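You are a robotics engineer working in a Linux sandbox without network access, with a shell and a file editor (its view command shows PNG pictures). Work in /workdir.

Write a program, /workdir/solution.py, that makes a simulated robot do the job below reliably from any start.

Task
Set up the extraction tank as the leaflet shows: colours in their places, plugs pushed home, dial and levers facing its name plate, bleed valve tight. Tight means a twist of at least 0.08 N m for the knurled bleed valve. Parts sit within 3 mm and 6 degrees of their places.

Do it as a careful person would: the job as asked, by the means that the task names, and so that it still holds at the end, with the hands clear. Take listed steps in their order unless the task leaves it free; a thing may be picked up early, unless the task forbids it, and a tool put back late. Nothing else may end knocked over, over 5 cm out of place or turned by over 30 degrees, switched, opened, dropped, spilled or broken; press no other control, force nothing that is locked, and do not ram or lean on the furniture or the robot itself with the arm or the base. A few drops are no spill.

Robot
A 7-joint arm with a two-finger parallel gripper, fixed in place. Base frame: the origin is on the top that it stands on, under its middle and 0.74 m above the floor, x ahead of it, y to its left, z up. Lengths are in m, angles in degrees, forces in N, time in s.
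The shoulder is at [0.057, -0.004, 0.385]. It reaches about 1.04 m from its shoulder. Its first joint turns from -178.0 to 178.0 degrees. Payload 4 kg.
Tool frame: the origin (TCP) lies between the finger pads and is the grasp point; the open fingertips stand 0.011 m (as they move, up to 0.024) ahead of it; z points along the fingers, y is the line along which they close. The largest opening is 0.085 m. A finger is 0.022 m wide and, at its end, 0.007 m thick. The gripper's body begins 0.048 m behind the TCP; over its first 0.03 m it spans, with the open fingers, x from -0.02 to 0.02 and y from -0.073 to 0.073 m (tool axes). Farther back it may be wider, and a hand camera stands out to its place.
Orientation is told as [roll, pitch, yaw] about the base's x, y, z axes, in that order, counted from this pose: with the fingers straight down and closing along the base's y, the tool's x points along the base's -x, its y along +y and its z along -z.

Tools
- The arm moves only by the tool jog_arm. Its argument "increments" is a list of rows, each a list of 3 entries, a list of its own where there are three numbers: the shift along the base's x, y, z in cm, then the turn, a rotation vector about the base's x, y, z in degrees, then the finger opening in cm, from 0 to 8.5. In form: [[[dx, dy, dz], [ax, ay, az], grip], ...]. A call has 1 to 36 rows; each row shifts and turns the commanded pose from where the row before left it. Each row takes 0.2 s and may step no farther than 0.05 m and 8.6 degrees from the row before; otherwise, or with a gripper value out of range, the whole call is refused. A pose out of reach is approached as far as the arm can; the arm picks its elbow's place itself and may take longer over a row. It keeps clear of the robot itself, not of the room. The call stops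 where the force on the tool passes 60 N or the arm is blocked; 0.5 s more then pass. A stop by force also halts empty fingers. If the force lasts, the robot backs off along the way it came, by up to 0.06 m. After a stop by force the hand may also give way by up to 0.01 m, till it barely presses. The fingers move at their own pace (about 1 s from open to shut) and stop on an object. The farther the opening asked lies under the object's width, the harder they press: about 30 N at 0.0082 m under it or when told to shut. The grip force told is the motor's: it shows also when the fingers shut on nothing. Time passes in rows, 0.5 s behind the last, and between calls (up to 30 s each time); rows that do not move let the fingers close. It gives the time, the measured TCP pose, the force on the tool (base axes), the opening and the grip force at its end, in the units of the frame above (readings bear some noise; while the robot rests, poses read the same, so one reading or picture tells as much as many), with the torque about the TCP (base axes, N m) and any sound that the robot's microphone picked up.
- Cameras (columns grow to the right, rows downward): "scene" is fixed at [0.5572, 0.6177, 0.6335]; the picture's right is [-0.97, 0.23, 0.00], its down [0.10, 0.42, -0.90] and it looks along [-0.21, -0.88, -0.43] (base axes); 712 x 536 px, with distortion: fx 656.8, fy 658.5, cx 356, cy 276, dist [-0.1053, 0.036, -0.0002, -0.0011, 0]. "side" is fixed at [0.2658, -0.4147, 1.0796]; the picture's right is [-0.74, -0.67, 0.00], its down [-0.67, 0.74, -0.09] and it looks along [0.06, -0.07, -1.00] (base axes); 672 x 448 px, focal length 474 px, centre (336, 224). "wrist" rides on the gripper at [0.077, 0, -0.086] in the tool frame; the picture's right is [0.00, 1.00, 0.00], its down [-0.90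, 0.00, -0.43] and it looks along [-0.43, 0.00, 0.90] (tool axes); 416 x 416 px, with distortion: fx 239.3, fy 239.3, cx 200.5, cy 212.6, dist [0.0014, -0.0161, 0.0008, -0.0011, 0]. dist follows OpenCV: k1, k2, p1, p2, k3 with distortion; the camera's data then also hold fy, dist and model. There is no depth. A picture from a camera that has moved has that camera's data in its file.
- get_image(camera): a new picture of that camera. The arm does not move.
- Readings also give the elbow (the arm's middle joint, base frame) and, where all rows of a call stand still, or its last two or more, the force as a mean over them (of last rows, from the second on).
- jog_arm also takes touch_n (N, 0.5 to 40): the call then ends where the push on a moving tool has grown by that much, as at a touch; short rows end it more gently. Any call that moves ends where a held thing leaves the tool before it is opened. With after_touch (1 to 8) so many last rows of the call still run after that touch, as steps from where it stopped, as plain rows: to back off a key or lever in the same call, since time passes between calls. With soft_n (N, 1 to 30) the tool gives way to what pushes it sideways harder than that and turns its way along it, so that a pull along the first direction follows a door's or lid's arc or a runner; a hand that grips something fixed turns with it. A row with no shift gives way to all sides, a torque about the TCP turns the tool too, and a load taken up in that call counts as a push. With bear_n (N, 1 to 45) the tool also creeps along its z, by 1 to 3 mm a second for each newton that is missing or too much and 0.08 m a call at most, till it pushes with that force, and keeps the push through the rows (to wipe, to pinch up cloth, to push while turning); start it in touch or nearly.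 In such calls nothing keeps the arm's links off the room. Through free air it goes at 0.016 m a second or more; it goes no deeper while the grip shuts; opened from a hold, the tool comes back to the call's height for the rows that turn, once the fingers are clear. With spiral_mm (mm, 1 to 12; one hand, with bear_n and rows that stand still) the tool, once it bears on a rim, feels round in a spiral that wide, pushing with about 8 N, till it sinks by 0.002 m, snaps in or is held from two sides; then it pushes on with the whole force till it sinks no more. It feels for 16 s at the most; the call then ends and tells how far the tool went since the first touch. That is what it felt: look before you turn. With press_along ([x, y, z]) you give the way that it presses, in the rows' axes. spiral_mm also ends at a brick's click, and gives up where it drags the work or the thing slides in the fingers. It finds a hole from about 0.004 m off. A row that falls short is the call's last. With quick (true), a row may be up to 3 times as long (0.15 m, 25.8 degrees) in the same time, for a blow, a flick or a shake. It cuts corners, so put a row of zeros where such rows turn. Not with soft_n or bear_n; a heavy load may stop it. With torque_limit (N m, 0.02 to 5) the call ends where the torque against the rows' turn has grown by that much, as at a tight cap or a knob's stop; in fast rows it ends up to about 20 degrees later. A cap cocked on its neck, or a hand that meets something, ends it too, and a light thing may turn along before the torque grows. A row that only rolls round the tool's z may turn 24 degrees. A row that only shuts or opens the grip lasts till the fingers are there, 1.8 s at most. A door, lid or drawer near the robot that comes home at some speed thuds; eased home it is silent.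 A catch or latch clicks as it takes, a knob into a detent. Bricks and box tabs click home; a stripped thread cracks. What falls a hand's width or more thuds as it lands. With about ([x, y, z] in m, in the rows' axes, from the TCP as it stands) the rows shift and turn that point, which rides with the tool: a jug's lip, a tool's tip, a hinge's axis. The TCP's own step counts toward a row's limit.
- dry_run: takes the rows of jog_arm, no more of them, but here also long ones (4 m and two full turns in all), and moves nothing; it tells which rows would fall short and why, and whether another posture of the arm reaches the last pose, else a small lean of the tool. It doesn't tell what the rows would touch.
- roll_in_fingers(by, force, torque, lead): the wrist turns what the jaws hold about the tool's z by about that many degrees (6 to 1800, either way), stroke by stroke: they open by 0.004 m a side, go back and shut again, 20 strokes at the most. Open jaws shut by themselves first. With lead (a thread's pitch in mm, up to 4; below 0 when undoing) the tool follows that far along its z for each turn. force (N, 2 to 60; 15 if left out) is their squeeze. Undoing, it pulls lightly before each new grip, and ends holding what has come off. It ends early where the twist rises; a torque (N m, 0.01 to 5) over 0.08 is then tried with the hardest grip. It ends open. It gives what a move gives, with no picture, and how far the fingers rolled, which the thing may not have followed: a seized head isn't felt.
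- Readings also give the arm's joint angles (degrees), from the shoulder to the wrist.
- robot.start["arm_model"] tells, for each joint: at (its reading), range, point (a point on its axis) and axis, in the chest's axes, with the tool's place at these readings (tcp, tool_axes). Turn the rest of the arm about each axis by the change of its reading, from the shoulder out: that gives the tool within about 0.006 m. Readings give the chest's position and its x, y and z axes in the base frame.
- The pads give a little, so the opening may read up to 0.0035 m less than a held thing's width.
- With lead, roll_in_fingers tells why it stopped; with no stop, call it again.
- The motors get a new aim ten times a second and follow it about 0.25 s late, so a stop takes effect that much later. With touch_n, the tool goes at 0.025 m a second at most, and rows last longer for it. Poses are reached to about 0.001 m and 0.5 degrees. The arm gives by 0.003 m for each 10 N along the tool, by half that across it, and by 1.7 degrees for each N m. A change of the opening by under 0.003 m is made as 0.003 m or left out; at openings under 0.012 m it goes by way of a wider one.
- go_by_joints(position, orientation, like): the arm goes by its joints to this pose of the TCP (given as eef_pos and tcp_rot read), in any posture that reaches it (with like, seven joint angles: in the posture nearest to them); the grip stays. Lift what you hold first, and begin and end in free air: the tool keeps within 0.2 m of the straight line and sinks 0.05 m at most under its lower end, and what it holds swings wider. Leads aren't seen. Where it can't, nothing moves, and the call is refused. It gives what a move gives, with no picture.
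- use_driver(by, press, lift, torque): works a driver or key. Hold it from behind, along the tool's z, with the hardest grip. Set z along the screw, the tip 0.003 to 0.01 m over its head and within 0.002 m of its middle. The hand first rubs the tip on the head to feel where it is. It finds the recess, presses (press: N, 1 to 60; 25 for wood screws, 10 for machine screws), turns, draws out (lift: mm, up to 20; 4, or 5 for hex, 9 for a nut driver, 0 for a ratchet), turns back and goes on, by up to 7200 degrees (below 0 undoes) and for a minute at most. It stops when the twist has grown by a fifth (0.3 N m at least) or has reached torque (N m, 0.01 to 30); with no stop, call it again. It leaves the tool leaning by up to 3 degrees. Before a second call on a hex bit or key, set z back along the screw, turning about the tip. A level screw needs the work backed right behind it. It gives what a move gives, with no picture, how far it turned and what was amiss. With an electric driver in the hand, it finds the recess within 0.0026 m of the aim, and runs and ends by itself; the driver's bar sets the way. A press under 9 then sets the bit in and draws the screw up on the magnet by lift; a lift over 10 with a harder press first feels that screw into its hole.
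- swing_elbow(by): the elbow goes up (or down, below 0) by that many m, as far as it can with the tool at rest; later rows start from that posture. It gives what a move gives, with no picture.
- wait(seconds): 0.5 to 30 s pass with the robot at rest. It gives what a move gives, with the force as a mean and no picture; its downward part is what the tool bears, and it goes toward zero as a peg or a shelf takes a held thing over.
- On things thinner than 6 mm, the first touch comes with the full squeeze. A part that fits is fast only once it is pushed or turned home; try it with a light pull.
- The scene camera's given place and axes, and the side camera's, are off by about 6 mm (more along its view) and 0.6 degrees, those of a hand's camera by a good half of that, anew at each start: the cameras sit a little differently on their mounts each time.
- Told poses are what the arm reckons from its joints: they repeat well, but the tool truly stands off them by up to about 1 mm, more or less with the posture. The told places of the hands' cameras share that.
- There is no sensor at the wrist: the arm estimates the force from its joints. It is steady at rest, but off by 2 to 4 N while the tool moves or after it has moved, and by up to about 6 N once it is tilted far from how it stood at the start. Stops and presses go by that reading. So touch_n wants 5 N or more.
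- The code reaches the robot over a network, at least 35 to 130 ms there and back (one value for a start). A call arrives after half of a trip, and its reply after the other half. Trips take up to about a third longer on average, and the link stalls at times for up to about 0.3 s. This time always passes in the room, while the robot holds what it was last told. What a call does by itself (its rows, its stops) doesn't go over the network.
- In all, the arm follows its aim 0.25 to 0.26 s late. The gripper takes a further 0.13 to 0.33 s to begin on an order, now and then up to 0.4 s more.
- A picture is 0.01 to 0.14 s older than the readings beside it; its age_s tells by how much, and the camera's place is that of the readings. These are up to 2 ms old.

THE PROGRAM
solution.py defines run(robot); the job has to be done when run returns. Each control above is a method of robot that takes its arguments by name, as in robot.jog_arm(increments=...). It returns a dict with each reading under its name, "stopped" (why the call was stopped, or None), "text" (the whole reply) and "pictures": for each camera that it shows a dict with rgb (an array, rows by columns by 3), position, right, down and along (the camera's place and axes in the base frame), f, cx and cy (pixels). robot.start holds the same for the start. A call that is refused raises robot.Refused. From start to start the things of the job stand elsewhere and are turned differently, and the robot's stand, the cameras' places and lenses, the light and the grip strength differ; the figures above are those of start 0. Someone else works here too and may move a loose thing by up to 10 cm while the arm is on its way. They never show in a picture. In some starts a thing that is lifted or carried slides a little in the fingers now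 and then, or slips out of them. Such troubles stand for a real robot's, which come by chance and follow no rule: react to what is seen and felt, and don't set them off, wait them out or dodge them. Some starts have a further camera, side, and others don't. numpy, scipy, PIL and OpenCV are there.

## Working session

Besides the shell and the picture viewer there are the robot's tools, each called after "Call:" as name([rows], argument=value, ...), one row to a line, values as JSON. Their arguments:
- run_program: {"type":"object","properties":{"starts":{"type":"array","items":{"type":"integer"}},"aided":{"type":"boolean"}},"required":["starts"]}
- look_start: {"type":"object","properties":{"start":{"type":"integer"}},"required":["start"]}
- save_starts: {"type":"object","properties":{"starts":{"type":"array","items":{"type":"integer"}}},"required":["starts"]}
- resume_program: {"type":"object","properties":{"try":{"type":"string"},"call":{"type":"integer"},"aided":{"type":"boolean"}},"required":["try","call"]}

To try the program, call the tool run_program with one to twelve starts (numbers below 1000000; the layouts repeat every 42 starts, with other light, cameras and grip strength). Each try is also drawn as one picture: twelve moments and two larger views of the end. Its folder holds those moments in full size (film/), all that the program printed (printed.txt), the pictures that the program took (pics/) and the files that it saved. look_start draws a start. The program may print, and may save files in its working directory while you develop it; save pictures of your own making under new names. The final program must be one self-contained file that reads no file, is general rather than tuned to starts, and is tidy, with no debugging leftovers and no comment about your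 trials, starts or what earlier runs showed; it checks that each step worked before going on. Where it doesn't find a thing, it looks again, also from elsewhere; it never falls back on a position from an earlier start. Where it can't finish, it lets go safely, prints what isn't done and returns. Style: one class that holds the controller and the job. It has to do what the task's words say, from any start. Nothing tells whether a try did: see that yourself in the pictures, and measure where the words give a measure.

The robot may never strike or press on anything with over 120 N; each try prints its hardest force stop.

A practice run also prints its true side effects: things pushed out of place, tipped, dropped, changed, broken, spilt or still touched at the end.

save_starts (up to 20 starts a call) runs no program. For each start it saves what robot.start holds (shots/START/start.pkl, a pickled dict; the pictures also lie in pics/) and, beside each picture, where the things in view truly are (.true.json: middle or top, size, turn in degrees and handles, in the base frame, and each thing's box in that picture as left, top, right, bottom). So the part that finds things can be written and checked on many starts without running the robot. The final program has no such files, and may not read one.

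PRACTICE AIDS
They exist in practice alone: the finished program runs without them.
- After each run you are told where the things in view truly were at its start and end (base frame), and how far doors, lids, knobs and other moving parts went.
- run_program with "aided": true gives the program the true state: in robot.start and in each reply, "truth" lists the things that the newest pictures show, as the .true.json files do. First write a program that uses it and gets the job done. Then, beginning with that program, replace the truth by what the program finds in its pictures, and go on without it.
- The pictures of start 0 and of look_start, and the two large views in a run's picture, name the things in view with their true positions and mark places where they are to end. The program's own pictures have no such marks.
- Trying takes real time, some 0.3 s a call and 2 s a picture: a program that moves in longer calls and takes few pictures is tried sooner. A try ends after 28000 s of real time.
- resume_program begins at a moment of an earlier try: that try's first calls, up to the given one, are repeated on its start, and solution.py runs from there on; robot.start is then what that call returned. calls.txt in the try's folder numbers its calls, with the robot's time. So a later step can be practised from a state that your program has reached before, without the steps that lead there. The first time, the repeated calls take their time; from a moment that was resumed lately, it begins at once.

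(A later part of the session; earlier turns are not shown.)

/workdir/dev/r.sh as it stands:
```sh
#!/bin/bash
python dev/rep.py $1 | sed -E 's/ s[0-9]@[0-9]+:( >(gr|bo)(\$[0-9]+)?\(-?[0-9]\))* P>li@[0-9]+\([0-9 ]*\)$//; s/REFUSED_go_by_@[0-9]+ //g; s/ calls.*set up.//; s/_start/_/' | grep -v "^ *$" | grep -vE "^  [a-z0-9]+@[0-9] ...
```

Call:
run_program(starts=[186,187,188,190,191,192,193,194,196,197,198,216])

```text
start 186: the program ran to its end; ended at 1912 s after 922 calls; force stops 0; side effects: none; picture: runs/041_start186/film.png
truly, at the start (base frame, m): extraction tank middle [0.637, -0.236, 0.036], turned 18.0 degrees; white tube rack middle [0.871, -0.314, 0.021], turned 138.0 degrees; teal tank lid middle [0.816, -0.471, 0.021], turned 39.0 degrees; red collection tube middle [0.355, -0.133, 0.025], turned -177.0 degrees; yellow collection tube middle [0.319, -0.067, 0.025], turned -120.0 degrees; blue collection tube middle [0.399, 0.027, 0.025], turned 173.0 degrees; vacuum gauge middle [0.391, -0.173, 0.011], turned 139.0 degrees; knurled bleed valve middle [0.509, 0.043, 0.024], turned 135.0 degrees; white stopcock middle [0.526, -0.067, 0.029], turned -45.0 degrees; red sorbent cartridge middle [0.389, -0.039, 0.046], turned -68.0 degrees; white stopcock middle [0.491, -0.032, 0.029], turned -45.0 degrees; yellow sorbent cartridge middle [0.63, 0.049, 0.01], turned -129.0 degrees; white stopcock middle [0.471, 0.106, 0.006], turned 65.0 degrees; blue sorbent cartridge middle [0.458, -0.066, 0.047], turned 135.0 degrees; leaflet middle [0.426, -0.454, 0.133], turned 131.0 degrees; cartridge board middle [0.477, -0.046, 0.012], turned 135.0 degrees
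truly, at the end (base frame, m): extraction tank middle [0.638, -0.236, 0.036], turned 18.0 degrees; white tube rack middle [0.638, -0.235, 0.025], turned 18.0 degrees; teal tank lid middle [0.638, -0.236, 0.08], turned 18.0 degrees; red collection tube middle [0.595, -0.25, 0.039], turned 179.0 degrees; yellow collection tube middle [0.639, -0.236, 0.039], turned -115.0 degrees; blue collection tube middle [0.683, -0.221, 0.039], turned 165.0 degrees; vacuum gauge middle [0.565, -0.225, 0.118], turned 18.0 degrees; knurled bleed valve middle [0.691, -0.185, 0.099], turned 143.0 degrees; white stopcock middle [0.64, -0.242, 0.104], turned 18.0 degrees; red sorbent cartridge middle [0.594, -0.25, 0.148], turned 158.0 degrees; white stopcock middle [0.684, -0.228, 0.104], turned 19.0 degrees; yellow sorbent cartridge middle [0.638, -0.236, 0.148], turned 112.0 degrees; white stopcock middle [0.596, -0.256, 0.104], turned 18.0 degrees; blue sorbent cartridge middle [0.682, -0.222, 0.148], turned 134.0 degrees; leaflet middle [0.426, -0.454, 0.133], turned 131.0 degrees; lid board middle [0.827, -0.362, 0.003], turned 138.0 degrees
The extraction tank is set up.

start 187: the program ran to its end; ended at 2643 s after 1277 calls; force stops 0; side effects: none; picture: runs/041_start187/film.png
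truly, at the start (base frame, m): extraction tank middle [0.492, 0.348, 0.036], turned 94.0 degrees; white tube rack middle [0.801, 0.463, 0.021], turned 167.0 degrees; teal tank lid middle [0.848, 0.309, 0.021], turned 1.0 degrees; red collection tube middle [0.371, 0.256, 0.025], turned -94.0 degrees; yellow collection tube middle [0.27, 0.32, 0.031], turned 180.0 degrees; blue collection tube middle [0.306, 0.269, 0.025], turned 173.0 degrees; vacuum gauge middle [0.216, 0.256, 0.01], turned -130.0 degrees; knurled bleed valve middle [0.28, 0.49, 0.024], turned -180.0 degrees; white stopcock middle [0.37, 0.424, 0.029], turned 0.0 degrees; red sorbent cartridge middle [0.21, 0.356, 0.01], turned -174.0 degrees; white stopcock middle [0.318, 0.317, 0.026], turned -33.0 degrees; yellow sorbent cartridge middle [0.374, 0.588, 0.01], turned -107.0 degrees; white stopcock middle [0.212, 0.455, 0.006], turned -139.0 degrees; blue sorbent cartridge middle [0.193, 0.403, 0.01], turned 151.0 degrees; cartridge board middle [0.32, 0.405, 0.012], turned -180.0 degrees
truly, at the end (base frame, m): extraction tank middle [0.493, 0.348, 0.036], turned 94.0 degrees; white tube rack middle [0.492, 0.348, 0.025], turned -86.0 degrees; teal tank lid middle [0.493, 0.349, 0.08], turned 94.0 degrees; red collection tube middle [0.495, 0.303, 0.039], turned -94.0 degrees; yellow collection tube middle [0.492, 0.348, 0.039], turned -174.0 degrees; blue collection tube middle [0.489, 0.394, 0.039], turned 173.0 degrees; vacuum gauge middle [0.465, 0.281, 0.118], turned 95.0 degrees; knurled bleed valve middle [0.455, 0.412, 0.099], turned -176.0 degrees; white stopcock middle [0.498, 0.35, 0.104], turned 94.0 degrees; red sorbent cartridge middle [0.496, 0.303, 0.148], turned 179.0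 degrees; white stopcock middle [0.495, 0.395, 0.104], turned 95.0 degrees; yellow sorbent cartridge middle [0.492, 0.349, 0.148], turned -142.0 degrees; white stopcock middle [0.502, 0.304, 0.104], turned 94.0 degrees; blue sorbent cartridge middle [0.489, 0.395, 0.148], turned 147.0 degrees; leaflet middle [0.485, 0.023, 0.133], turned 164.0 degrees; lid board middle [0.786, 0.4, 0.003], turned 167.0 degrees
The extraction tank is set up.

start 188: the program ran to its end; ended at 1674 s after 717 calls; force stops 0; side effects: none; picture: runs/041_start188/film.png
truly, at the start (base frame, m): extraction tank middle [0.206, -0.602, 0.036], turned -179.0 degrees; white tube rack middle [0.259, -0.799, 0.021], turned 94.0 degrees; teal tank lid middle [0.139, -0.808, 0.021], turned 94.0 degrees; red collection tube middle [0.049, -0.369, 0.009], turned 91.0 degrees; yellow collection tube middle [0.285, -0.21, 0.025], turned -14.0 degrees; blue collection tube middle [0.055, -0.223, 0.025], turned 131.0 degrees; vacuum gauge middle [0.16, -0.214, 0.013], turned 76.0 degrees; knurled bleed valve middle [0.29, -0.28, 0.024], turned 90.0 degrees; white stopcock middle [0.327, -0.36, 0.008], turned 0.0 degrees; red sorbent cartridge middle [0.056, -0.273, 0.012], turned 129.0 degrees; white stopcock middle [0.224, -0.32, 0.029], turned -90.0 degrees; yellow sorbent cartridge middle [0.177, -0.37, 0.047], turned 90.0 degrees; white stopcock middle [0.216, -0.199, 0.006], turned 60.0 degrees; blue sorbent cartridge middle [0.05, -0.335, 0.01], turned -132.0 degrees; cartridge board middle [0.205, -0.32, 0.012], turned 90.0 degrees
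truly, at the end (base frame, m): extraction tank middle [0.206, -0.603, 0.036], turned -179.0 degrees; white tube rack middle [0.206, -0.602, 0.025], turned 1.0 degrees; teal tank lid middle [0.206, -0.603, 0.08], turned -179.0 degrees; red collection tube middle [0.252, -0.601, 0.039], turned 96.0 degrees; yellow collection tube middle [0.206, -0.603, 0.039], turned -20.0 degrees; blue collection tube middle [0.16, -0.603, 0.039], turned 143.0 degrees; vacuum gauge middle [0.272, -0.635, 0.118], turned -178.0 degrees; knurled bleed valve middle [0.14, -0.638, 0.099], turned 100.0 degrees; white stopcock middle [0.206, -0.598, 0.104], turned -178.0 degrees; red sorbent cartridge middle [0.252, -0.603, 0.148], turned 140.0 degrees; white stopcock middle [0.16, -0.599, 0.104], turned -179.0 degrees; yellow sorbent cartridge middle [0.206, -0.603, 0.148], turned 92.0 degrees; white stopcock middle [0.252, -0.597, 0.104], turned -179.0 degrees; blue sorbent cartridge middle [0.16, -0.604, 0.148], turned 101.0 degrees; cartridge board middle [0.205, -0.32, 0.012], turned 90.0 degrees; lid board middle [0.194, -0.804, 0.003], turned 94.0 degrees
The extraction tank is set up.

start 190: the program ran to its end; ended at 1681 s after 819 calls; force stops 0; side effects: none; picture: runs/041_start190/film.png
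truly, at the start (base frame, m): extraction tank middle [0.512, -0.203, 0.036], turned -143.0 degrees; white tube rack middle [0.842, -0.359, 0.021], turned 70.0 degrees; teal tank lid middle [0.687, -0.467, 0.021], turned -44.0 degrees; red collection tube middle [0.281, -0.128, 0.025], turned -7.0 degrees; yellow collection tube middle [0.225, -0.07, 0.025], turned -146.0 degrees; blue collection tube middle [0.382, -0.141, 0.031], turned 135.0 degrees; vacuum gauge middle [0.495, -0.014, 0.043], turned 135.0 degrees; knurled bleed valve middle [0.438, 0.042, 0.024], turned 135.0 degrees; white stopcock middle [0.363, 0.033, 0.008], turned 135.0 degrees; red sorbent cartridge middle [0.275, 0.031, 0.01], turned 108.0 degrees; white stopcock middle [0.338, -0.179, 0.006], turned -179.0 degrees; yellow sorbent cartridge middle [0.539, 0.044, 0.01], turned -125.0 degrees; white stopcock middle [0.416, 0.099, 0.008], turned 164.0 degrees; blue sorbent cartridge middle [0.34, -0.029, 0.03], turned -31.0 degrees; leaflet middle [0.286, -0.44, 0.133], turned 131.0 degrees; cartridge board middle [0.407, -0.046, 0.012], turned 135.0 degrees
truly, at the end (base frame, m): extraction tank middle [0.513, -0.203, 0.036], turned -143.0 degrees; white tube rack middle [0.512, -0.204, 0.025], turned 37.0 degrees; teal tank lid middle [0.512, -0.204, 0.08], turned -143.0 degrees; red collection tube middle [0.549, -0.177, 0.039], turned 0.0 degrees; yellow collection tube middle [0.512, -0.203, 0.039], turned -153.0 degrees; blue collection tube middle [0.475, -0.231, 0.039], turned 138.0 degrees; vacuum gauge middle [0.585, -0.19, 0.118], turned -143.0 degrees; knurled bleed valve middle [0.48, -0.27, 0.099], turned 139.0 degrees; white stopcock middle [0.472, -0.227, 0.104],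 turned -143.0 degrees; red sorbent cartridge middle [0.549, -0.177, 0.148], turned 117.0 degrees; white stopcock middle [0.546, -0.171, 0.104], turned -144.0 degrees; yellow sorbent cartridge middle [0.512, -0.204, 0.148], turned 3.0 degrees; white stopcock middle [0.509, -0.199, 0.104], turned -142.0 degrees; blue sorbent cartridge middle [0.476, -0.231, 0.148], turned 10.0 degrees; cartridge board middle [0.407, -0.046, 0.012], turned 135.0 degrees; leaflet middle [0.286, -0.44, 0.133], turned 131.0 degrees
The extraction tank is set up.

start 191: the program ran to its end; ended at 1786 s after 815 calls; force stops 0; side effects: none; picture: runs/041_start191/film.png
truly, at the start (base frame, m): extraction tank middle [0.519, -0.218, 0.036], turned 91.0 degrees; white tube rack middle [0.821, -0.378, 0.021], turned -15.0 degrees; teal tank lid middle [0.696, -0.468, 0.021], turned -55.0 degrees; red collection tube middle [0.302, 0.003, 0.025], turned 58.0 degrees; yellow collection tube middle [0.248, -0.052, 0.025], turned 14.0 degrees; blue collection tube middle [0.382, -0.141, 0.031], turned 135.0 degrees; vacuum gauge middle [0.363, 0.048, 0.014], turned -67.0 degrees; knurled bleed valve middle [0.438, 0.042, 0.024], turned 135.0 degrees; white stopcock middle [0.517, 0.034, 0.007], turned 92.0 degrees; red sorbent cartridge middle [0.247, -0.131, 0.01], turned 104.0 degrees; white stopcock middle [0.42, -0.032, 0.029], turned -45.0 degrees; yellow sorbent cartridge middle [0.357, -0.203, 0.01], turned -138.0 degrees; white stopcock middle [0.389, 0.088, 0.006], turned 45.0 degrees; blue sorbent cartridge middle [0.333, -0.146, 0.036], turned 144.0 degrees; cartridge board middle [0.407, -0.046, 0.012], turned 135.0 degrees
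truly, at the end (base frame, m): extraction tank middle [0.519, -0.218, 0.036], turned 91.0 degrees; white tube rack middle [0.519, -0.217, 0.025], turned -89.0 degrees; teal tank lid middle [0.52, -0.218, 0.08], turned 91.0 degrees; red collection tube middle [0.52, -0.263, 0.039], turned 35.0 degrees; yellow collection tube middle [0.52, -0.217, 0.039], turned 28.0 degrees; blue collection tube middle [0.517, -0.171, 0.039], turned 133.0 degrees; vacuum gauge middle [0.488, -0.284, 0.118], turned 94.0 degrees; knurled bleed valve middle [0.485, -0.152, 0.099], turned 137.0 degrees; white stopcock middle [0.527, -0.264, 0.104], turned 91.0 degrees; red sorbent cartridge middle [0.522, -0.264, 0.148], turned -157.0 degrees; white stopcock middle [0.524, -0.171, 0.104], turned 92.0 degrees; yellow sorbent cartridge middle [0.52, -0.218, 0.147], turned 19.0 degrees; white stopcock middle [0.525, -0.217, 0.104], turned 91.0 degrees; blue sorbent cartridge middle [0.518, -0.171, 0.148], turned 141.0 degrees; lid board middle [0.735, -0.359, 0.003], turned 136.0 degrees; cartridge board middle [0.406, -0.046, 0.012], turned 135.0 degrees
The extraction tank is set up.

start 192: the program ran to its end; ended at 1818 s after 805 calls; force stops 0; side effects: none; picture: runs/041_start192/film.png
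truly, at the start (base frame, m): extraction tank middle [0.581, -0.255, 0.036], turned 59.0 degrees; white tube rack middle [0.843, -0.374, 0.021], turned -21.0 degrees; teal tank lid middle [0.745, -0.479, 0.021], turned 145.0 degrees; red collection tube middle [0.31, -0.05, 0.009], turned -139.0 degrees; yellow collection tube middle [0.347, -0.015, 0.009], turned 45.0 degrees; blue collection tube middle [0.384, -0.228, 0.009], turned -43.0 degrees; vacuum gauge middle [0.535, -0.015, 0.04], turned 71.0 degrees; knurled bleed valve middle [0.474, 0.007, 0.024], turned 135.0 degrees; white stopcock middle [0.442, 0.059, 0.006], turned 135.0 degrees; red sorbent cartridge middle [0.422, -0.101, 0.047], turned 125.0 degrees; white stopcock middle [0.391, 0.011, 0.006], turned 126.0 degrees; yellow sorbent cartridge middle [0.267, -0.161, 0.01], turned 17.0 degrees; white stopcock middle [0.359, -0.181, 0.008], turned -176.0 degrees; blue sorbent cartridge middle [0.238, -0.087, 0.01], turned -41.0 degrees; leaflet middle [0.274, -0.463, 0.133], turned 127.0 degrees
truly, at the end (base frame, m): extraction tank middle [0.581, -0.255, 0.036], turned 59.0 degrees; white tube rack middle [0.58, -0.254, 0.025], turned 59.0 degrees; teal tank lid middle [0.581, -0.254, 0.08], turned 59.0 degrees; red collection tube middle [0.557, -0.293, 0.039], turned 171.0 degrees; yellow collection tube middle [0.581, -0.254, 0.039], turned -30.0 degrees; blue collection tube middle [0.604, -0.215, 0.039], turned -63.0 degrees; vacuum gauge middle [0.519, -0.294, 0.118], turned 59.0 degrees; knurled bleed valve middle [0.587, -0.18, 0.099], turned 136.0 degrees; white stopcock middle [0.609, -0.218, 0.104], turned 59.0 degrees; red sorbent cartridge middle [0.557, -0.293, 0.148],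 turned 150.0 degrees; white stopcock middle [0.562, -0.296, 0.104], turned 59.0 degrees; yellow sorbent cartridge middle [0.581, -0.254, 0.148], turned 14.0 degrees; white stopcock middle [0.586, -0.257, 0.104], turned 59.0 degrees; blue sorbent cartridge middle [0.604, -0.215, 0.148], turned -38.0 degrees; cartridge board middle [0.442, -0.081, 0.012], turned 135.0 degrees; lid board middle [0.777, -0.434, 0.003], turned 145.0 degrees
The extraction tank is set up.

start 193: the program ran to its end; ended at 555 s after 141 calls; force stops 0; side effects: none; picture: runs/041_start193/film.png
truly, at the start (base frame, m): extraction tank middle [0.588, 0.351, 0.036], turned 76.0 degrees; white tube rack middle [0.855, 0.372, 0.021], turned 174.0 degrees; teal tank lid middle [0.843, 0.252, 0.021], turned 174.0 degrees; red collection tube middle [0.341, 0.175, 0.025], turned 15.0 degrees; yellow collection tube middle [0.302, 0.164, 0.025], turned 104.0 degrees; blue collection tube middle [0.42, 0.22, 0.031], turned -180.0 degrees; vacuum gauge middle [0.287, 0.443, 0.013], turned -85.0 degrees; knurled bleed valve middle [0.33, 0.39, 0.024], turned -180.0 degrees; white stopcock middle [0.428, 0.248, 0.027], turned 94.0 degrees; red sorbent cartridge middle [0.274, 0.225, 0.013], turned 161.0 degrees; white stopcock middle [0.25, 0.16, 0.006], turned 136.0 degrees; yellow sorbent cartridge middle [0.234, 0.379, 0.01], turned -25.0 degrees; white stopcock middle [0.264, 0.259, 0.006], turned -166.0 degrees; blue sorbent cartridge middle [0.411, 0.129, 0.01], turned -62.0 degrees; leaflet middle [0.563, -0.06, 0.133], turned -179.0 degrees
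truly, at the end (base frame, m): extraction tank middle [0.588, 0.35, 0.036], turned 76.0 degrees; white tube rack middle [0.585, 0.352, 0.05], turned 79.0 degrees; teal tank lid middle [0.843, 0.252, 0.021], turned 174.0 degrees; red collection tube middle [0.341, 0.175, 0.025], turned 15.0 degrees; yellow collection tube middle [0.302, 0.164, 0.025], turned 104.0 degrees; blue collection tube middle [0.42, 0.22, 0.031], turned -180.0 degrees; vacuum gauge middle [0.287, 0.443, 0.013], turned -85.0 degrees; knurled bleed valve middle [0.33, 0.39, 0.024], turned -180.0 degrees; white stopcock middle [0.428, 0.248, 0.027], turned 94.0 degrees; red sorbent cartridge middle [0.274, 0.225, 0.013], turned 161.0 degrees; white stopcock middle [0.25, 0.16, 0.006], turned 136.0 degrees; yellow sorbent cartridge middle [0.234, 0.379, 0.01], turned -25.0 degrees; white stopcock middle [0.264, 0.259, 0.006], turned -166.0 degrees; blue sorbent cartridge middle [0.411, 0.129, 0.01], turned -62.0 degrees; cartridge board middle [0.37, 0.305, 0.012], turned -180.0 degrees
Not done: can't find the rack; not fitted: rack, lid, red cartridge, yellow cartridge, blue cartridge, gauge, valve, red tube, yellow tube, blue tube, stopcock 1, stopcock 2, stopcock 3.

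start 194: the program ran to its end; ended at 1724 s after 730 calls; force stops 0; side effects: none; picture: runs/041_start194/film.png
truly, at the start (base frame, m): extraction tank middle [0.689, -0.14, 0.036], turned 116.0 degrees; white tube rack middle [0.95, -0.26, 0.021], turned -87.0 degrees; teal tank lid middle [0.825, -0.353, 0.021], turned 142.0 degrees; red collection tube middle [0.46, -0.095, 0.025], turned -143.0 degrees; yellow collection tube middle [0.454, 0.086, 0.025], turned 58.0 degrees; blue collection tube middle [0.523, -0.071, 0.031], turned 135.0 degrees; vacuum gauge middle [0.506, 0.122, 0.014], turned -76.0 degrees; knurled bleed valve middle [0.58, 0.113, 0.024], turned 135.0 degrees; white stopcock middle [0.426, -0.052, 0.006], turned -1.0 degrees; red sorbent cartridge middle [0.421, 0.049, 0.01], turned -49.0 degrees; white stopcock middle [0.511, -0.021, 0.026], turned 29.0 degrees; yellow sorbent cartridge middle [0.707, 0.107, 0.01], turned -138.0 degrees; white stopcock middle [0.391, 0.013, 0.006], turned -10.0 degrees; blue sorbent cartridge middle [0.606, 0.191, 0.01], turned -147.0 degrees; cartridge board middle [0.548, 0.025, 0.012], turned 135.0 degrees
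truly, at the end (base frame, m): extraction tank middle [0.689, -0.14, 0.036], turned 116.0 degrees; white tube rack middle [0.69, -0.139, 0.025], turned -64.0 degrees; teal tank lid middle [0.69, -0.141, 0.08], turned 116.0 degrees; red collection tube middle [0.711, -0.18, 0.039], turned -143.0 degrees; yellow collection tube middle [0.691, -0.14, 0.039], turned 59.0 degrees; blue collection tube middle [0.671, -0.098, 0.039], turned 141.0 degrees; vacuum gauge middle [0.689, -0.214, 0.118], turned 116.0 degrees; knurled bleed valve middle [0.632, -0.095, 0.099], turned 134.0 degrees; white stopcock middle [0.696, -0.138, 0.104], turned 116.0 degrees; red sorbent cartridge middle [0.71, -0.182, 0.148], turned -123.0 degrees; white stopcock middle [0.715, -0.179, 0.104], turned 114.0 degrees; yellow sorbent cartridge middle [0.69, -0.14, 0.148], turned -144.0 degrees; white stopcock middle [0.675, -0.097, 0.104], turned 117.0 degrees; blue sorbent cartridge middle [0.67, -0.099, 0.147], turned -93.0 degrees; cartridge board middle [0.548, 0.025, 0.012], turned 135.0 degrees; lid board middle [0.859, -0.31, 0.003], turned 142.0 degrees
The extraction tank is set up.

start 196: the program ran to its end; ended at 1670 s after 736 calls; force stops 0; side effects: none; picture: runs/041_start196/film.png
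truly, at the start (base frame, m): extraction tank middle [0.617, 0.288, 0.036], turned 9.0 degrees; white tube rack middle [0.877, 0.397, 0.021], turned -168.0 degrees; teal tank lid middle [0.854, 0.196, 0.021], turned 174.0 degrees; red collection tube middle [0.343, 0.174, 0.025], turned 134.0 degrees; yellow collection tube middle [0.295, 0.156, 0.025], turned -75.0 degrees; blue collection tube middle [0.42, 0.22, 0.031], turned -180.0 degrees; vacuum gauge middle [0.269, 0.316, 0.01], turned -152.0 degrees; knurled bleed valve middle [0.33, 0.39, 0.024], turned -180.0 degrees; white stopcock middle [0.28, 0.225, 0.008], turned 157.0 degrees; red sorbent cartridge middle [0.24, 0.264, 0.01], turned 176.0 degrees; white stopcock middle [0.272, 0.362, 0.006], turned -179.0 degrees; yellow sorbent cartridge middle [0.413, 0.164, 0.01], turned -110.0 degrees; white stopcock middle [0.268, 0.413, 0.006], turned 1.0 degrees; blue sorbent cartridge middle [0.417, 0.469, 0.01], turned 77.0 degrees; cartridge board middle [0.37, 0.305, 0.012], turned -180.0 degrees
truly, at the end (base frame, m): extraction tank middle [0.618, 0.288, 0.036], turned 9.0 degrees; white tube rack middle [0.617, 0.288, 0.025], turned -171.0 degrees; teal tank lid middle [0.618, 0.288, 0.08], turned 9.0 degrees; red collection tube middle [0.572, 0.281, 0.039], turned 139.0 degrees; yellow collection tube middle [0.617, 0.289, 0.039], turned -42.0 degrees; blue collection tube middle [0.663, 0.296, 0.039], turned -174.0 degrees; vacuum gauge middle [0.548, 0.311, 0.118], turned 9.0 degrees; knurled bleed valve middle [0.678, 0.331, 0.099], turned 177.0 degrees; white stopcock middle [0.665, 0.29, 0.104], turned 10.0 degrees; red sorbent cartridge middle [0.573, 0.281, 0.148], turned 171.0 degrees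; white stopcock middle [0.574, 0.275, 0.104], turned 9.0 degrees; yellow sorbent cartridge middle [0.618, 0.288, 0.148], turned 122.0 degrees; white stopcock middle [0.619, 0.283, 0.104], turned 9.0 degrees; blue sorbent cartridge middle [0.664, 0.295, 0.148], turned 112.0 degrees; leaflet middle [0.533, -0.051, 0.133], turned -167.0 degrees; cartridge board middle [0.37, 0.304, 0.012], turned 180.0 degrees
The extraction tank is set up.

start 197: the program ran to its end; ended at 1937 s after 827 calls; force stops 0; side effects: none; picture: runs/041_start197/film.png
truly, at the start (base frame, m): extraction tank middle [0.667, -0.169, 0.036], turned -135.0 degrees; white tube rack middle [0.919, -0.348, 0.021], turned -83.0 degrees; teal tank lid middle [0.764, -0.41, 0.021], turned 135.0 degrees; red collection tube middle [0.326, -0.04, 0.009], turned -132.0 degrees; yellow collection tube middle [0.494, 0.123, 0.025], turned -50.0 degrees; blue collection tube middle [0.405, 0.042, 0.009], turned -135.0 degrees; vacuum gauge middle [0.409, -0.11, 0.037], turned 120.0 degrees; knurled bleed valve middle [0.509, 0.043, 0.024], turned 135.0 degrees; white stopcock middle [0.526, -0.067, 0.029], turned -45.0 degrees; red sorbent cartridge middle [0.362, -0.008, 0.01], turned 99.0 degrees; white stopcock middle [0.436, 0.058, 0.006], turned 148.0 degrees; yellow sorbent cartridge middle [0.349, -0.143, 0.01], turned -171.0 degrees; white stopcock middle [0.467, 0.084, 0.007], turned 145.0 degrees; blue sorbent cartridge middle [0.458, -0.066, 0.047], turned 135.0 degrees
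truly, at the end (base frame, m): extraction tank middle [0.668, -0.169, 0.036], turned -135.0 degrees; white tube rack middle [0.668, -0.168, 0.025], turned -135.0 degrees; teal tank lid middle [0.669, -0.169, 0.08], turned -135.0 degrees; red collection tube middle [0.7, -0.136, 0.039], turned 126.0 degrees; yellow collection tube middle [0.669, -0.168, 0.039], turned -53.0 degrees; blue collection tube middle [0.636, -0.2, 0.039], turned 48.0 degrees; vacuum gauge middle [0.739, -0.146, 0.118], turned -135.0 degrees; knurled bleed valve middle [0.645, -0.239, 0.099], turned 136.0 degrees; white stopcock middle [0.665, -0.165, 0.104], turned -135.0 degrees; red sorbent cartridge middle [0.702, -0.137, 0.148], turned 177.0 degrees; white stopcock middle [0.697, -0.132, 0.104], turned -135.0 degrees; yellow sorbent cartridge middle [0.669, -0.168, 0.148], turned 163.0 degrees; white stopcock middle [0.632, -0.197, 0.104], turned -135.0 degrees; blue sorbent cartridge middle [0.636, -0.201, 0.148], turned 121.0 degrees; cartridge board middle [0.477, -0.046, 0.012], turned 135.0 degrees; lid board middle [0.803, -0.371, 0.003], turned 135.0 degrees
The extraction tank is set up.

start 198: the program ran to its end; ended at 1814 s after 778 calls; force stops 0; side effects: none; picture: runs/041_start198/film.png
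truly, at the start (base frame, m): extraction tank middle [0.62, 0.262, 0.036], turned 97.0 degrees; white tube rack middle [0.897, 0.353, 0.021], turned -15.0 degrees; teal tank lid middle [0.847, 0.217, 0.021], turned 8.0 degrees; red collection tube middle [0.362, 0.154, 0.025], turned -86.0 degrees; yellow collection tube middle [0.27, 0.157, 0.025], turned 0.0 degrees; blue collection tube middle [0.431, 0.165, 0.025], turned -26.0 degrees; vacuum gauge middle [0.29, 0.324, 0.04], turned -126.0 degrees; knurled bleed valve middle [0.33, 0.39, 0.024], turned 180.0 degrees; white stopcock middle [0.26, 0.447, 0.006], turned 96.0 degrees; red sorbent cartridge middle [0.245, 0.283, 0.01], turned 172.0 degrees; white stopcock middle [0.267, 0.375, 0.006], turned -87.0 degrees; yellow sorbent cartridge middle [0.42, 0.277, 0.047], turned 180.0 degrees; white stopcock middle [0.27, 0.198, 0.006], turned 6.0 degrees; blue sorbent cartridge middle [0.291, 0.438, 0.013], turned 136.0 degrees; cartridge board middle [0.37, 0.305, 0.012], turned -180.0 degrees; leaflet middle [0.572, -0.027, 0.133], turned -168.0 degrees
truly, at the end (base frame, m): extraction tank middle [0.621, 0.262, 0.036], turned 97.0 degrees; white tube rack middle [0.62, 0.263, 0.025], turned -82.0 degrees; teal tank lid middle [0.621, 0.263, 0.08], turned 97.0 degrees; red collection tube middle [0.626, 0.218, 0.039], turned -84.0 degrees; yellow collection tube middle [0.621, 0.263, 0.039], turned -44.0 degrees; blue collection tube middle [0.614, 0.308, 0.039], turned -32.0 degrees; vacuum gauge middle [0.597, 0.194, 0.118], turned 98.0 degrees; knurled bleed valve middle [0.58, 0.324, 0.099], turned -175.0 degrees; white stopcock middle [0.621, 0.31, 0.103], turned 97.0 degrees; red sorbent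 cartridge middle [0.627, 0.217, 0.148], turned -64.0 degrees; white stopcock middle [0.633, 0.218, 0.104], turned 98.0 degrees; yellow sorbent cartridge middle [0.621, 0.263, 0.148], turned -175.0 degrees; white stopcock middle [0.627, 0.264, 0.104], turned 98.0 degrees; blue sorbent cartridge middle [0.616, 0.309, 0.148], turned 48.0 degrees; lid board middle [0.83, 0.305, 0.003], turned -180.0 degrees; cartridge board middle [0.37, 0.305, 0.012], turned 180.0 degrees
The extraction tank is set up.

start 216: the program ran to its end; ended at 1362 s after 678 calls; force stops 0; side effects: none; picture: runs/041_start216/film.png
truly, at the start (base frame, m): extraction tank middle [0.674, -0.149, 0.036], turned -94.0 degrees; white tube rack middle [0.857, -0.331, 0.021], turned 127.0 degrees; teal tank lid middle [0.782, -0.459, 0.021], turned 154.0 degrees; red collection tube middle [0.409, -0.189, 0.009], turned -44.0 degrees; yellow collection tube middle [0.598, 0.018, 0.025], turned 112.0 degrees; blue collection tube middle [0.453, -0.141, 0.031], turned 135.0 degrees; vacuum gauge middle [0.347, -0.107, 0.014], turned 27.0 degrees; knurled bleed valve middle [0.509, 0.043, 0.024], turned 135.0 degrees; white stopcock middle [0.526, -0.067, 0.029], turned -45.0 degrees; red sorbent cartridge middle [0.31, -0.071, 0.01], turned -5.0 degrees; white stopcock middle [0.492, 0.092, 0.011], turned -174.0 degrees; yellow sorbent cartridge middle [0.343, 0.007, 0.01], turned -19.0 degrees; white stopcock middle [0.466, -0.116, 0.027], turned -130.0 degrees; blue sorbent cartridge middle [0.388, 0.048, 0.01], turned -35.0 degrees; cartridge board middle [0.477, -0.046, 0.012], turned 135.0 degrees
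truly, at the end (base frame, m): extraction tank middle [0.674, -0.148, 0.036], turned -94.0 degrees; white tube rack middle [0.675, -0.149, 0.025], turned 86.0 degrees; teal tank lid middle [0.673, -0.148, 0.08], turned -95.0 degrees; red collection tube middle [0.679, -0.103, 0.039], turned 160.0 degrees; yellow collection tube middle [0.676, -0.149, 0.039], turned 112.0 degrees; blue collection tube middle [0.672, -0.194, 0.039], turned 131.0 degrees; vacuum gauge middle [0.712, -0.085, 0.118], turned -95.0 degrees; knurled bleed valve middle [0.701, -0.216, 0.099], turned 137.0 degrees; white stopcock middle [0.664, -0.194, 0.104], turned -95.0 degrees; red sorbent cartridge middle [0.678, -0.102, 0.148], turned -95.0 degrees; white stopcock middle [0.668, -0.147, 0.104], turned -94.0 degrees; yellow sorbent cartridge middle [0.674, -0.148, 0.148], turned 34.0 degrees; white stopcock middle [0.672, -0.102, 0.104], turned -95.0 degrees; blue sorbent cartridge middle [0.67, -0.194, 0.148], turned -11.0 degrees; cartridge board middle [0.477, -0.046, 0.012], turned 135.0 degrees; leaflet middle [0.395, -0.446, 0.133], turned 131.0 degrees
The extraction tank is set up.
```

```bash
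cd /workdir; dev/r.sh 041; grep -l "hardest press" runs/041*/log.txt; awk '/install rack/,0' runs/041_start193/log.txt | sed 's/ M \[[^]]*\]//; s/mF: \[[^]]*\]//; s/jog_//; s/  */ /g' | cut -c1-150 | head -70
```

```text
041_186 920
  lid@181: HUNT_lid@194 shove_True@194 HUNT_lid@217 shove_True@217 >ta(1)
  gauge@256: MISS>li@324(10x -2..10) WAYDOWN@327 >gr(11) MISS>li@433(17x 10..11) MISS>li@515(17x 10..11) WAYDOWN@517 >gr(-1) >li(1)
  valve@569: P>li@602(8 3)
  yca@822: P>li@874(10 10 11 11 10 7)
041_187 1260
  gauge@211: HUNT_gauge@207 NOTAKE@207 NOTAKE@207 LEFT@257 HUNT_gauge@261 >gr(1) MISS>li@357(12 11 11 11 11 11 10) MISS>li@404(12 12 12 12 12 11 11) MISS>li@454(13 13 13 13 12 12 12) MISS>li@524(10x 1..12) WAYDOWN@526 >gr(2) MISS>li@620(11x -0..11) WAYDOWN@623 >gr(9) P>bo@682(6 7 7 7 -2) MISS>li@773
  s1@943: MISS>bo@964() >bo(-2) P>li@1041(8x 7..9)
  s3@1097: TRAVEL_FAILED@1113 MISS>li@1113() TRAVEL_FAILED@1118 >li(6)
041_188 715
  gauge@234: NOTAKE@245 >gr(-0) >bo(-2) >li(1)
  yca@625: P>li@661(7 6)
041_190 818
  rack@25: HUNT_rack@38 shove_True@38 HUNT_rack@61 shove_True@61 >gr(-0) >ta(-0)
  s1@321: HUNT_stopcock_@337 shove_True@337 >gr(-0) >bo(-1) MISS>li@427(7) P>li@476(9 9 8 8 10 10 7)
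  rca@646: >gr(-0) P>li@733(9x 7..11)
041_191 814
  rack@25: >gr(1) MISS>ta@63() >ta(1)
  gauge@213: >gr(2) MISS>li@328(17x 11..14) P>li@395(11x 5..14)
  s1@433: >gr(-0) NOTAKE@457 >bo(-0) P>li@529(9 9 10 8)
  rca@661: >gr(0) P>li@726(11 7)
041_192 804
041_193 141 calls 555s Not done: can't find the rack; not fitted: rack, lid, red cartridge, yellow cart
  rack@29: OFF_44_[193.9_@43 LEFT@44 HUNT_rack@48 >gr(-0) LEFT@100 HUNT_rack@104
041_194 728
  rack@29: HUNT_rack@42 shove_True@42 HUNT_rack@66 shove_True@66 >gr(1) >ta(0)
  s3@489: >gr(-0) >bo(-2) P>li@582(9 8 7)
  rca@586: P>li@631(7 7 7 6)
  yca@635: MISS>li@649() >li(4)
041_196 734
041_197 825
  rack@26: HUNT_rack@39 shove_True@39 >gr(2) >ta(-0)
  btu@196: P>ra@239(24 26 24 0)
  gauge@275: TRAVEL_FAILED@271 NOTAKE@271 P>li@344(9x 2..10)
  s1@382: >s3:bo$67(-2) >gr(-0) OFF_461_[-0.1_@459 THUD@461 HUNT_stopcock_@465 P>li@523(7 9 7)
  rca@630: >bo(-3) MISS>li@682() WAYDOWN@684 >gr(-0) >li(5)
041_198 777
  rack@27: OFF_42_[1._1.7@41 >gr(-0) >ta(0)
  valve@252: P>li@294(9 10 10 3)
  s3@496: >bca:bo(-2) >gr(0) >bo(-0) P>li@622(8 9 9 8)
041_216 677
  gauge@242: bump@252 NOTAKE@256 >bo(-2) >li(2)
SNAP 29 install rack cpu 104
SNAP 29 locate rack cpu 104
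 confirm 33 rack 2 True 1.20 
 choose rack -> ground cost 11.9 w32.0 pick35 place35 cam+ tip [ 0.6 -0. 16.2]
 confirm 36 rack 3 True 1.21 
 37 134s [0. 0. 0.] p [842.6 373.6 92. ] F [-1.1 -0.1 1.5] w40.0 g0 
 38 135s [ -0.1 0.2 -35.1] p [842.1 373.5 57.3] F [-0.7 -2.6 0.4] w40.0 g0 
 39 138s [ 0. -0. -15.] touch=10 p [842.4 373.3 41.6] F [-1. -2.5 1.3] w40.0 g0 
 40 139s [0. 0. 0.] p [842.7 373.3 42.6] F [-1. -2.2 1.4] w32.0 g34 
 grip 41 74 
 take True
 42 141s [-0. 0. 12.] p [842.2 373.6 54.2] F [-1.8 -1.8 1.2] w32.0 g34 
 43 142s [-0. 0. 23.] p [842.8 373.8 77.8] F [-0.9 -1.3 -1.2] w31.6 g0 
 OFF 44 [193.9 208.2 -65. ] [ 29.4 49.4 -0. 97.4 69.8 30. -116.2] [ 33.2 85. 3. 21.7 24.9 47.8 -51.6] clock: 142.4
 44 142s go_b p [842.7 373.6 77.3] F [-0.9 -1.1 -1.1] w22.7 g0 stopped: the held thing left the tool
 45 144s [0. 0. 0.] p [842.5 373.5 77.2] F [-0.9 -1.1 -1.1] w38.7 g0 
 46 145s [ 0. 0. 10.] p [842.6 373.9 87.7] F [ 0.5 -0.9 1.7] w38.7 g0 
 47 146s [ 0. 0. 40.] p [842.3 373.5 127. ] F [-1.5 -0.9 2.2] w38.7 g0 
 48 148s [0. 0. 0.] p [842.6 373.8 127.4] F [ 0.1 -0.6 0.4] w85.2 g0 
 HUNT rack
 search 54 rack 3 True 1.22 
 search 54 rack 3 False 
SNAP 54 locate rack cpu 117
 confirm 58 rack 2 True 1.22 
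SNAP 58 locate rack cpu 117
 confirm 62 rack 2 True 1.23 
 choose rack -> ground cost 12.0 w32.0 pick35 place35 cam- tip [ 0.6 0. 16.2]
 confirm 64 rack 3 True 1.14 
 65 196s [0. 0. 0.] p [839. 372.8 92.1] F [-1.6 -1.5 0. ] w39.6 g0 
 66 197s [ 0. 0.1 -35.1] p [839.3 372.5 57.1] F [-1.5 0.1 1.2] w39.6 g0 
 67 199s [ 0. -0. -15.] touch=10 p [839.2 372.5 41.7] F [-1.7 -1.6 0.9] w39.6 g0 
 68 200s [0. 0. 0.] p [839.1 372.5 41.8] F [-1.4 -1.3 1.8] w32.0 g35 
 grip 69 177 
 take True
 70 202s [-0.1 -0. 12. ] p [839. 372.5 54.4] F [-0.3 -0.5 -1.9] w32.0 g35 
 71 203s [-0.1 -0. 23. ] p [839. 372.2 76.9] F [-0.5 -1. -1.4] w32.0 g35 
 74 210s [ 0. 0. -6.] p [628.6 165.9 55.3] F [-0.9 -3.1 -0.2] w32.0 g34 
 load 75 0.70 slid [0. 0. 0.] [0. 0. 0.] 
SNAP 75 lower cpu 121
 goal [628.7 165.7 35.4]
 76 212s [ 0. 0. -4.] p [628.5 165.6 51.3] F [-1.1 0.3 -1.1] w32.0 g35 
 77 212s [ 0.2 0.1 -2. ] p [628.5 165.8 49.3] F [-1.6 0. -0.4] w32.0 g35 
 78 215s [ 0. 0. -16.] touch=8 p [629.7 166.2 35.3] F [-2.5 -1.6 4.8] w32.0 g35 
 peck -0.1
 79 216s [0. 0. 0.] p [629.7 166.2 35.2] F [-1.8 -1.5 2.2] w39.3 g0 
 80 218s [ 0. 0. 10.] p [629.1 166.2 43.4] F [ 0.3 -2.4 -1.8] w39.3 g0 
 81 219s [ 0. 0. 40.] p [628.9 165.1 83.2] F [-1.1 -0.1 -0.3] w39.3 g0 
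 82 220s [0. 0. 0.] p [629. 165.5 83.2] F [-1.9 0.4 -0.4] w84.8 g0 
 put True
SNAP 82 locate rack cpu 121
 confirm 86 rack 2 True 1.20 
 choose rack -> tank cost 11.1 w32.0 pick0 place0 cam+ tip [ 4. 0. 23.5]
 confirm 89 rack 3 True 1.23 
 90 261s [0. 0. 0.] p [644.7 157.8 97.4] F [-1. -3.5 -0.2] w40.0 g0 
 91 262s [ -0. 0.1 -35.1] p [644.9 158.3 63. ] F [-0.8 -3. -1.1] w40.0 g0 
 92 264s [ 0.1 -0. -15. ] touch=10 p [645. 158.1 47.5] F [-1.3 -2.9 0.4] w40.0 g0 
 93 265s [0. 0. 0.] p [644.9 158. 47.3] F [-1.4 -2.8 0.6] w32.0 g35 
 grip 94 125 
 take True
 95 267s [-0.1 0.1 12. ] p [645.2 158.2 59.7] F [-0.6 -3.7 -0.6] w32.0 g35 
 96 268s [-0.1 0.1 23. ] p [644.4 158.3 81.9] F [-1.6 -3.2 -1.9] w32.0 g34 
 97 269s [ 0. 0. 61.8] p [644.8 158.5 145.4] F [-1.9 -2. -1.8] w32.0 g34 
 touch_up tank [-2.2 -0.1] sup 0.53 
 100 277s go_b p [585.9 347.8 145.3] F [-1.9 -3. 1. ] w22.7 g0 stopped: the held thing left the tool
 101 279s [0. 0. 0.] p [586. 347.8 145.3] F [-1.9 -3. 1. ] w38.7 g0 
 102 280s [ 0. 0. 10.] p [585.6 347.7 154.8] F [-0.8 -1.9 -1.4] w38.7 g0 
 103 281s [ 0. 0. 40.] p [585.7 347.4 195.2] F [-1.3 -1.6 1.4] w38.7 g0 
 104 283s [0. 0. 0.] p [585.8 347.5 195.3] F [-1.4 -1.5 1.1] w85.2 g0 
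 HUNT rack
 search 110 rack 3 False 
```

View /workdir/runs/041_start193/film.png

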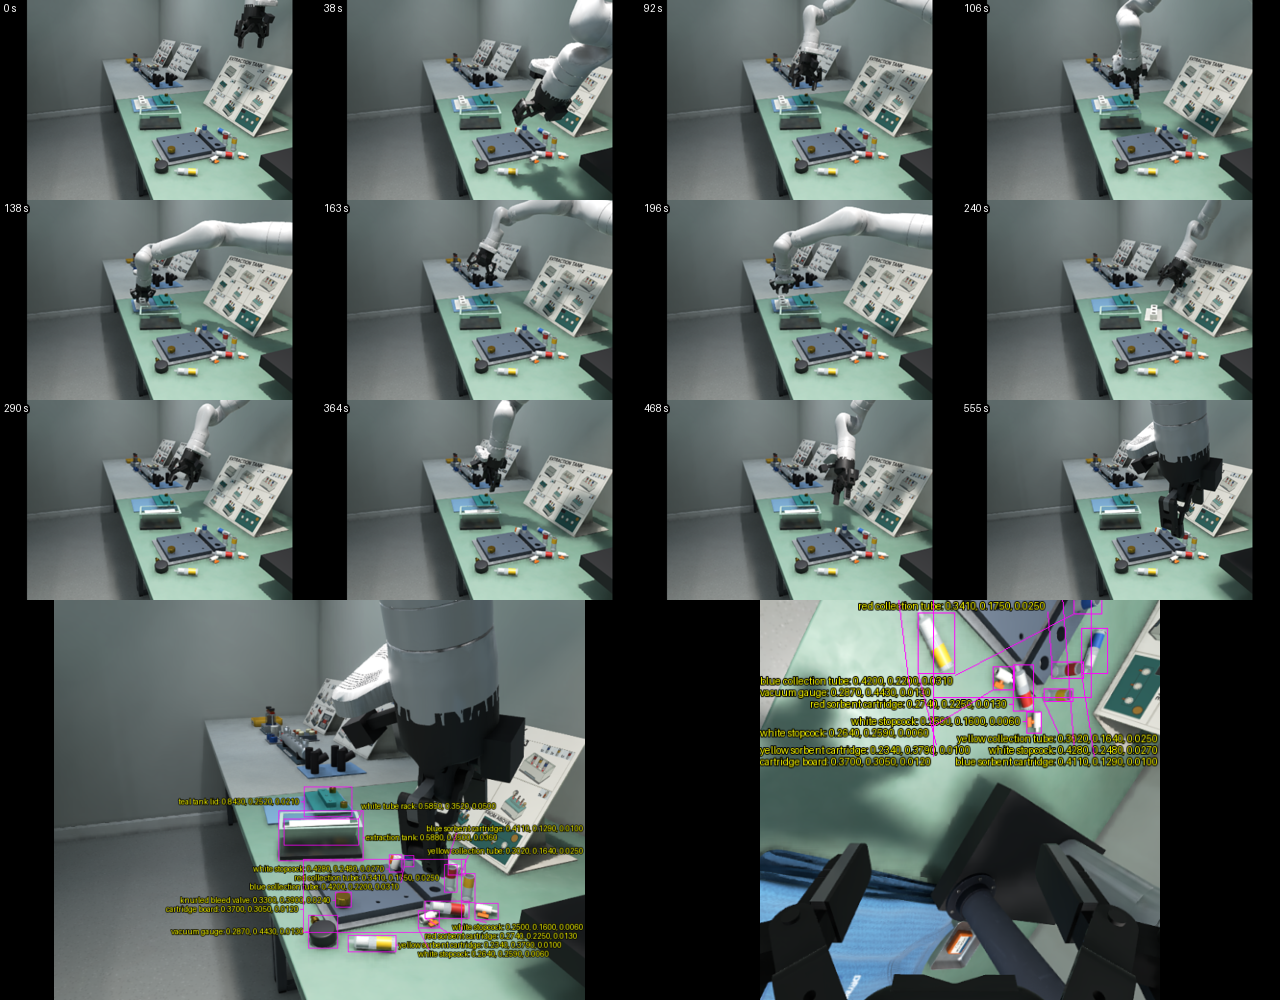

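```bash
cd /workdir; wc -l src/*.py; ls runs | tail -15; cat dev/mk.sh; cat dev/r.sh
```

```text
   106 src/a_geom.py
   187 src/a_shape.py
    47 src/b_cam.py
   160 src/b_fit.py
   274 src/b_search.py
   148 src/c_kin.py
   138 src/c_parts.py
   231 src/c_plan.py
   180 src/d_motion.py
   301 src/e_see.py
   442 src/f_job.py
  2214 total
040_start183
040_start184
040_start195
041_start186
041_start187
041_start188
041_start190
041_start191
041_start192
041_start193
041_start194
041_start196
041_start197
041_start198
041_start216
#!/bin/bash
cd /workdir; cat src/*.py dev/spy.py $@ > solution.py; python -c "import ast;ast.parse(open('solution.py').read())" && python -m pyflakes solution.py 2>/dev/null | grep -v "imported\|redefinition"; true
#!/bin/bash
python dev/rep.py $1 | sed -E 's/ s[0-9]@[0-9]+:( >(gr|bo)(\$[0-9]+)?\(-?[0-9]\))* P>li@[0-9]+\([0-9 ]*\)$//; s/REFUSED_go_by_@[0-9]+ //g; s/ calls.*set up.//; s/_start/_/' | grep -v "^ *$" | grep -vE "^  [a-z0-9]+@[0-9]+:( >[a-z0-9:]*\(-?[0-9]\))*$" | awk '/^  rra/{m=0;a=0;t="";for(i=2;i<=NF;i+=2){split($i,p,"/"); if(p[1]+0>m)m=p[1]+0; y=p[2]+0; if(y<0)y=-y; if(y>a)a=y; if($i~/t[3-9]/||y>2)t=t" "$(i-1)":"$i}; print "  max "m"mm "a"deg"t; next}{print}' | cut -c1-${2:-300}
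```

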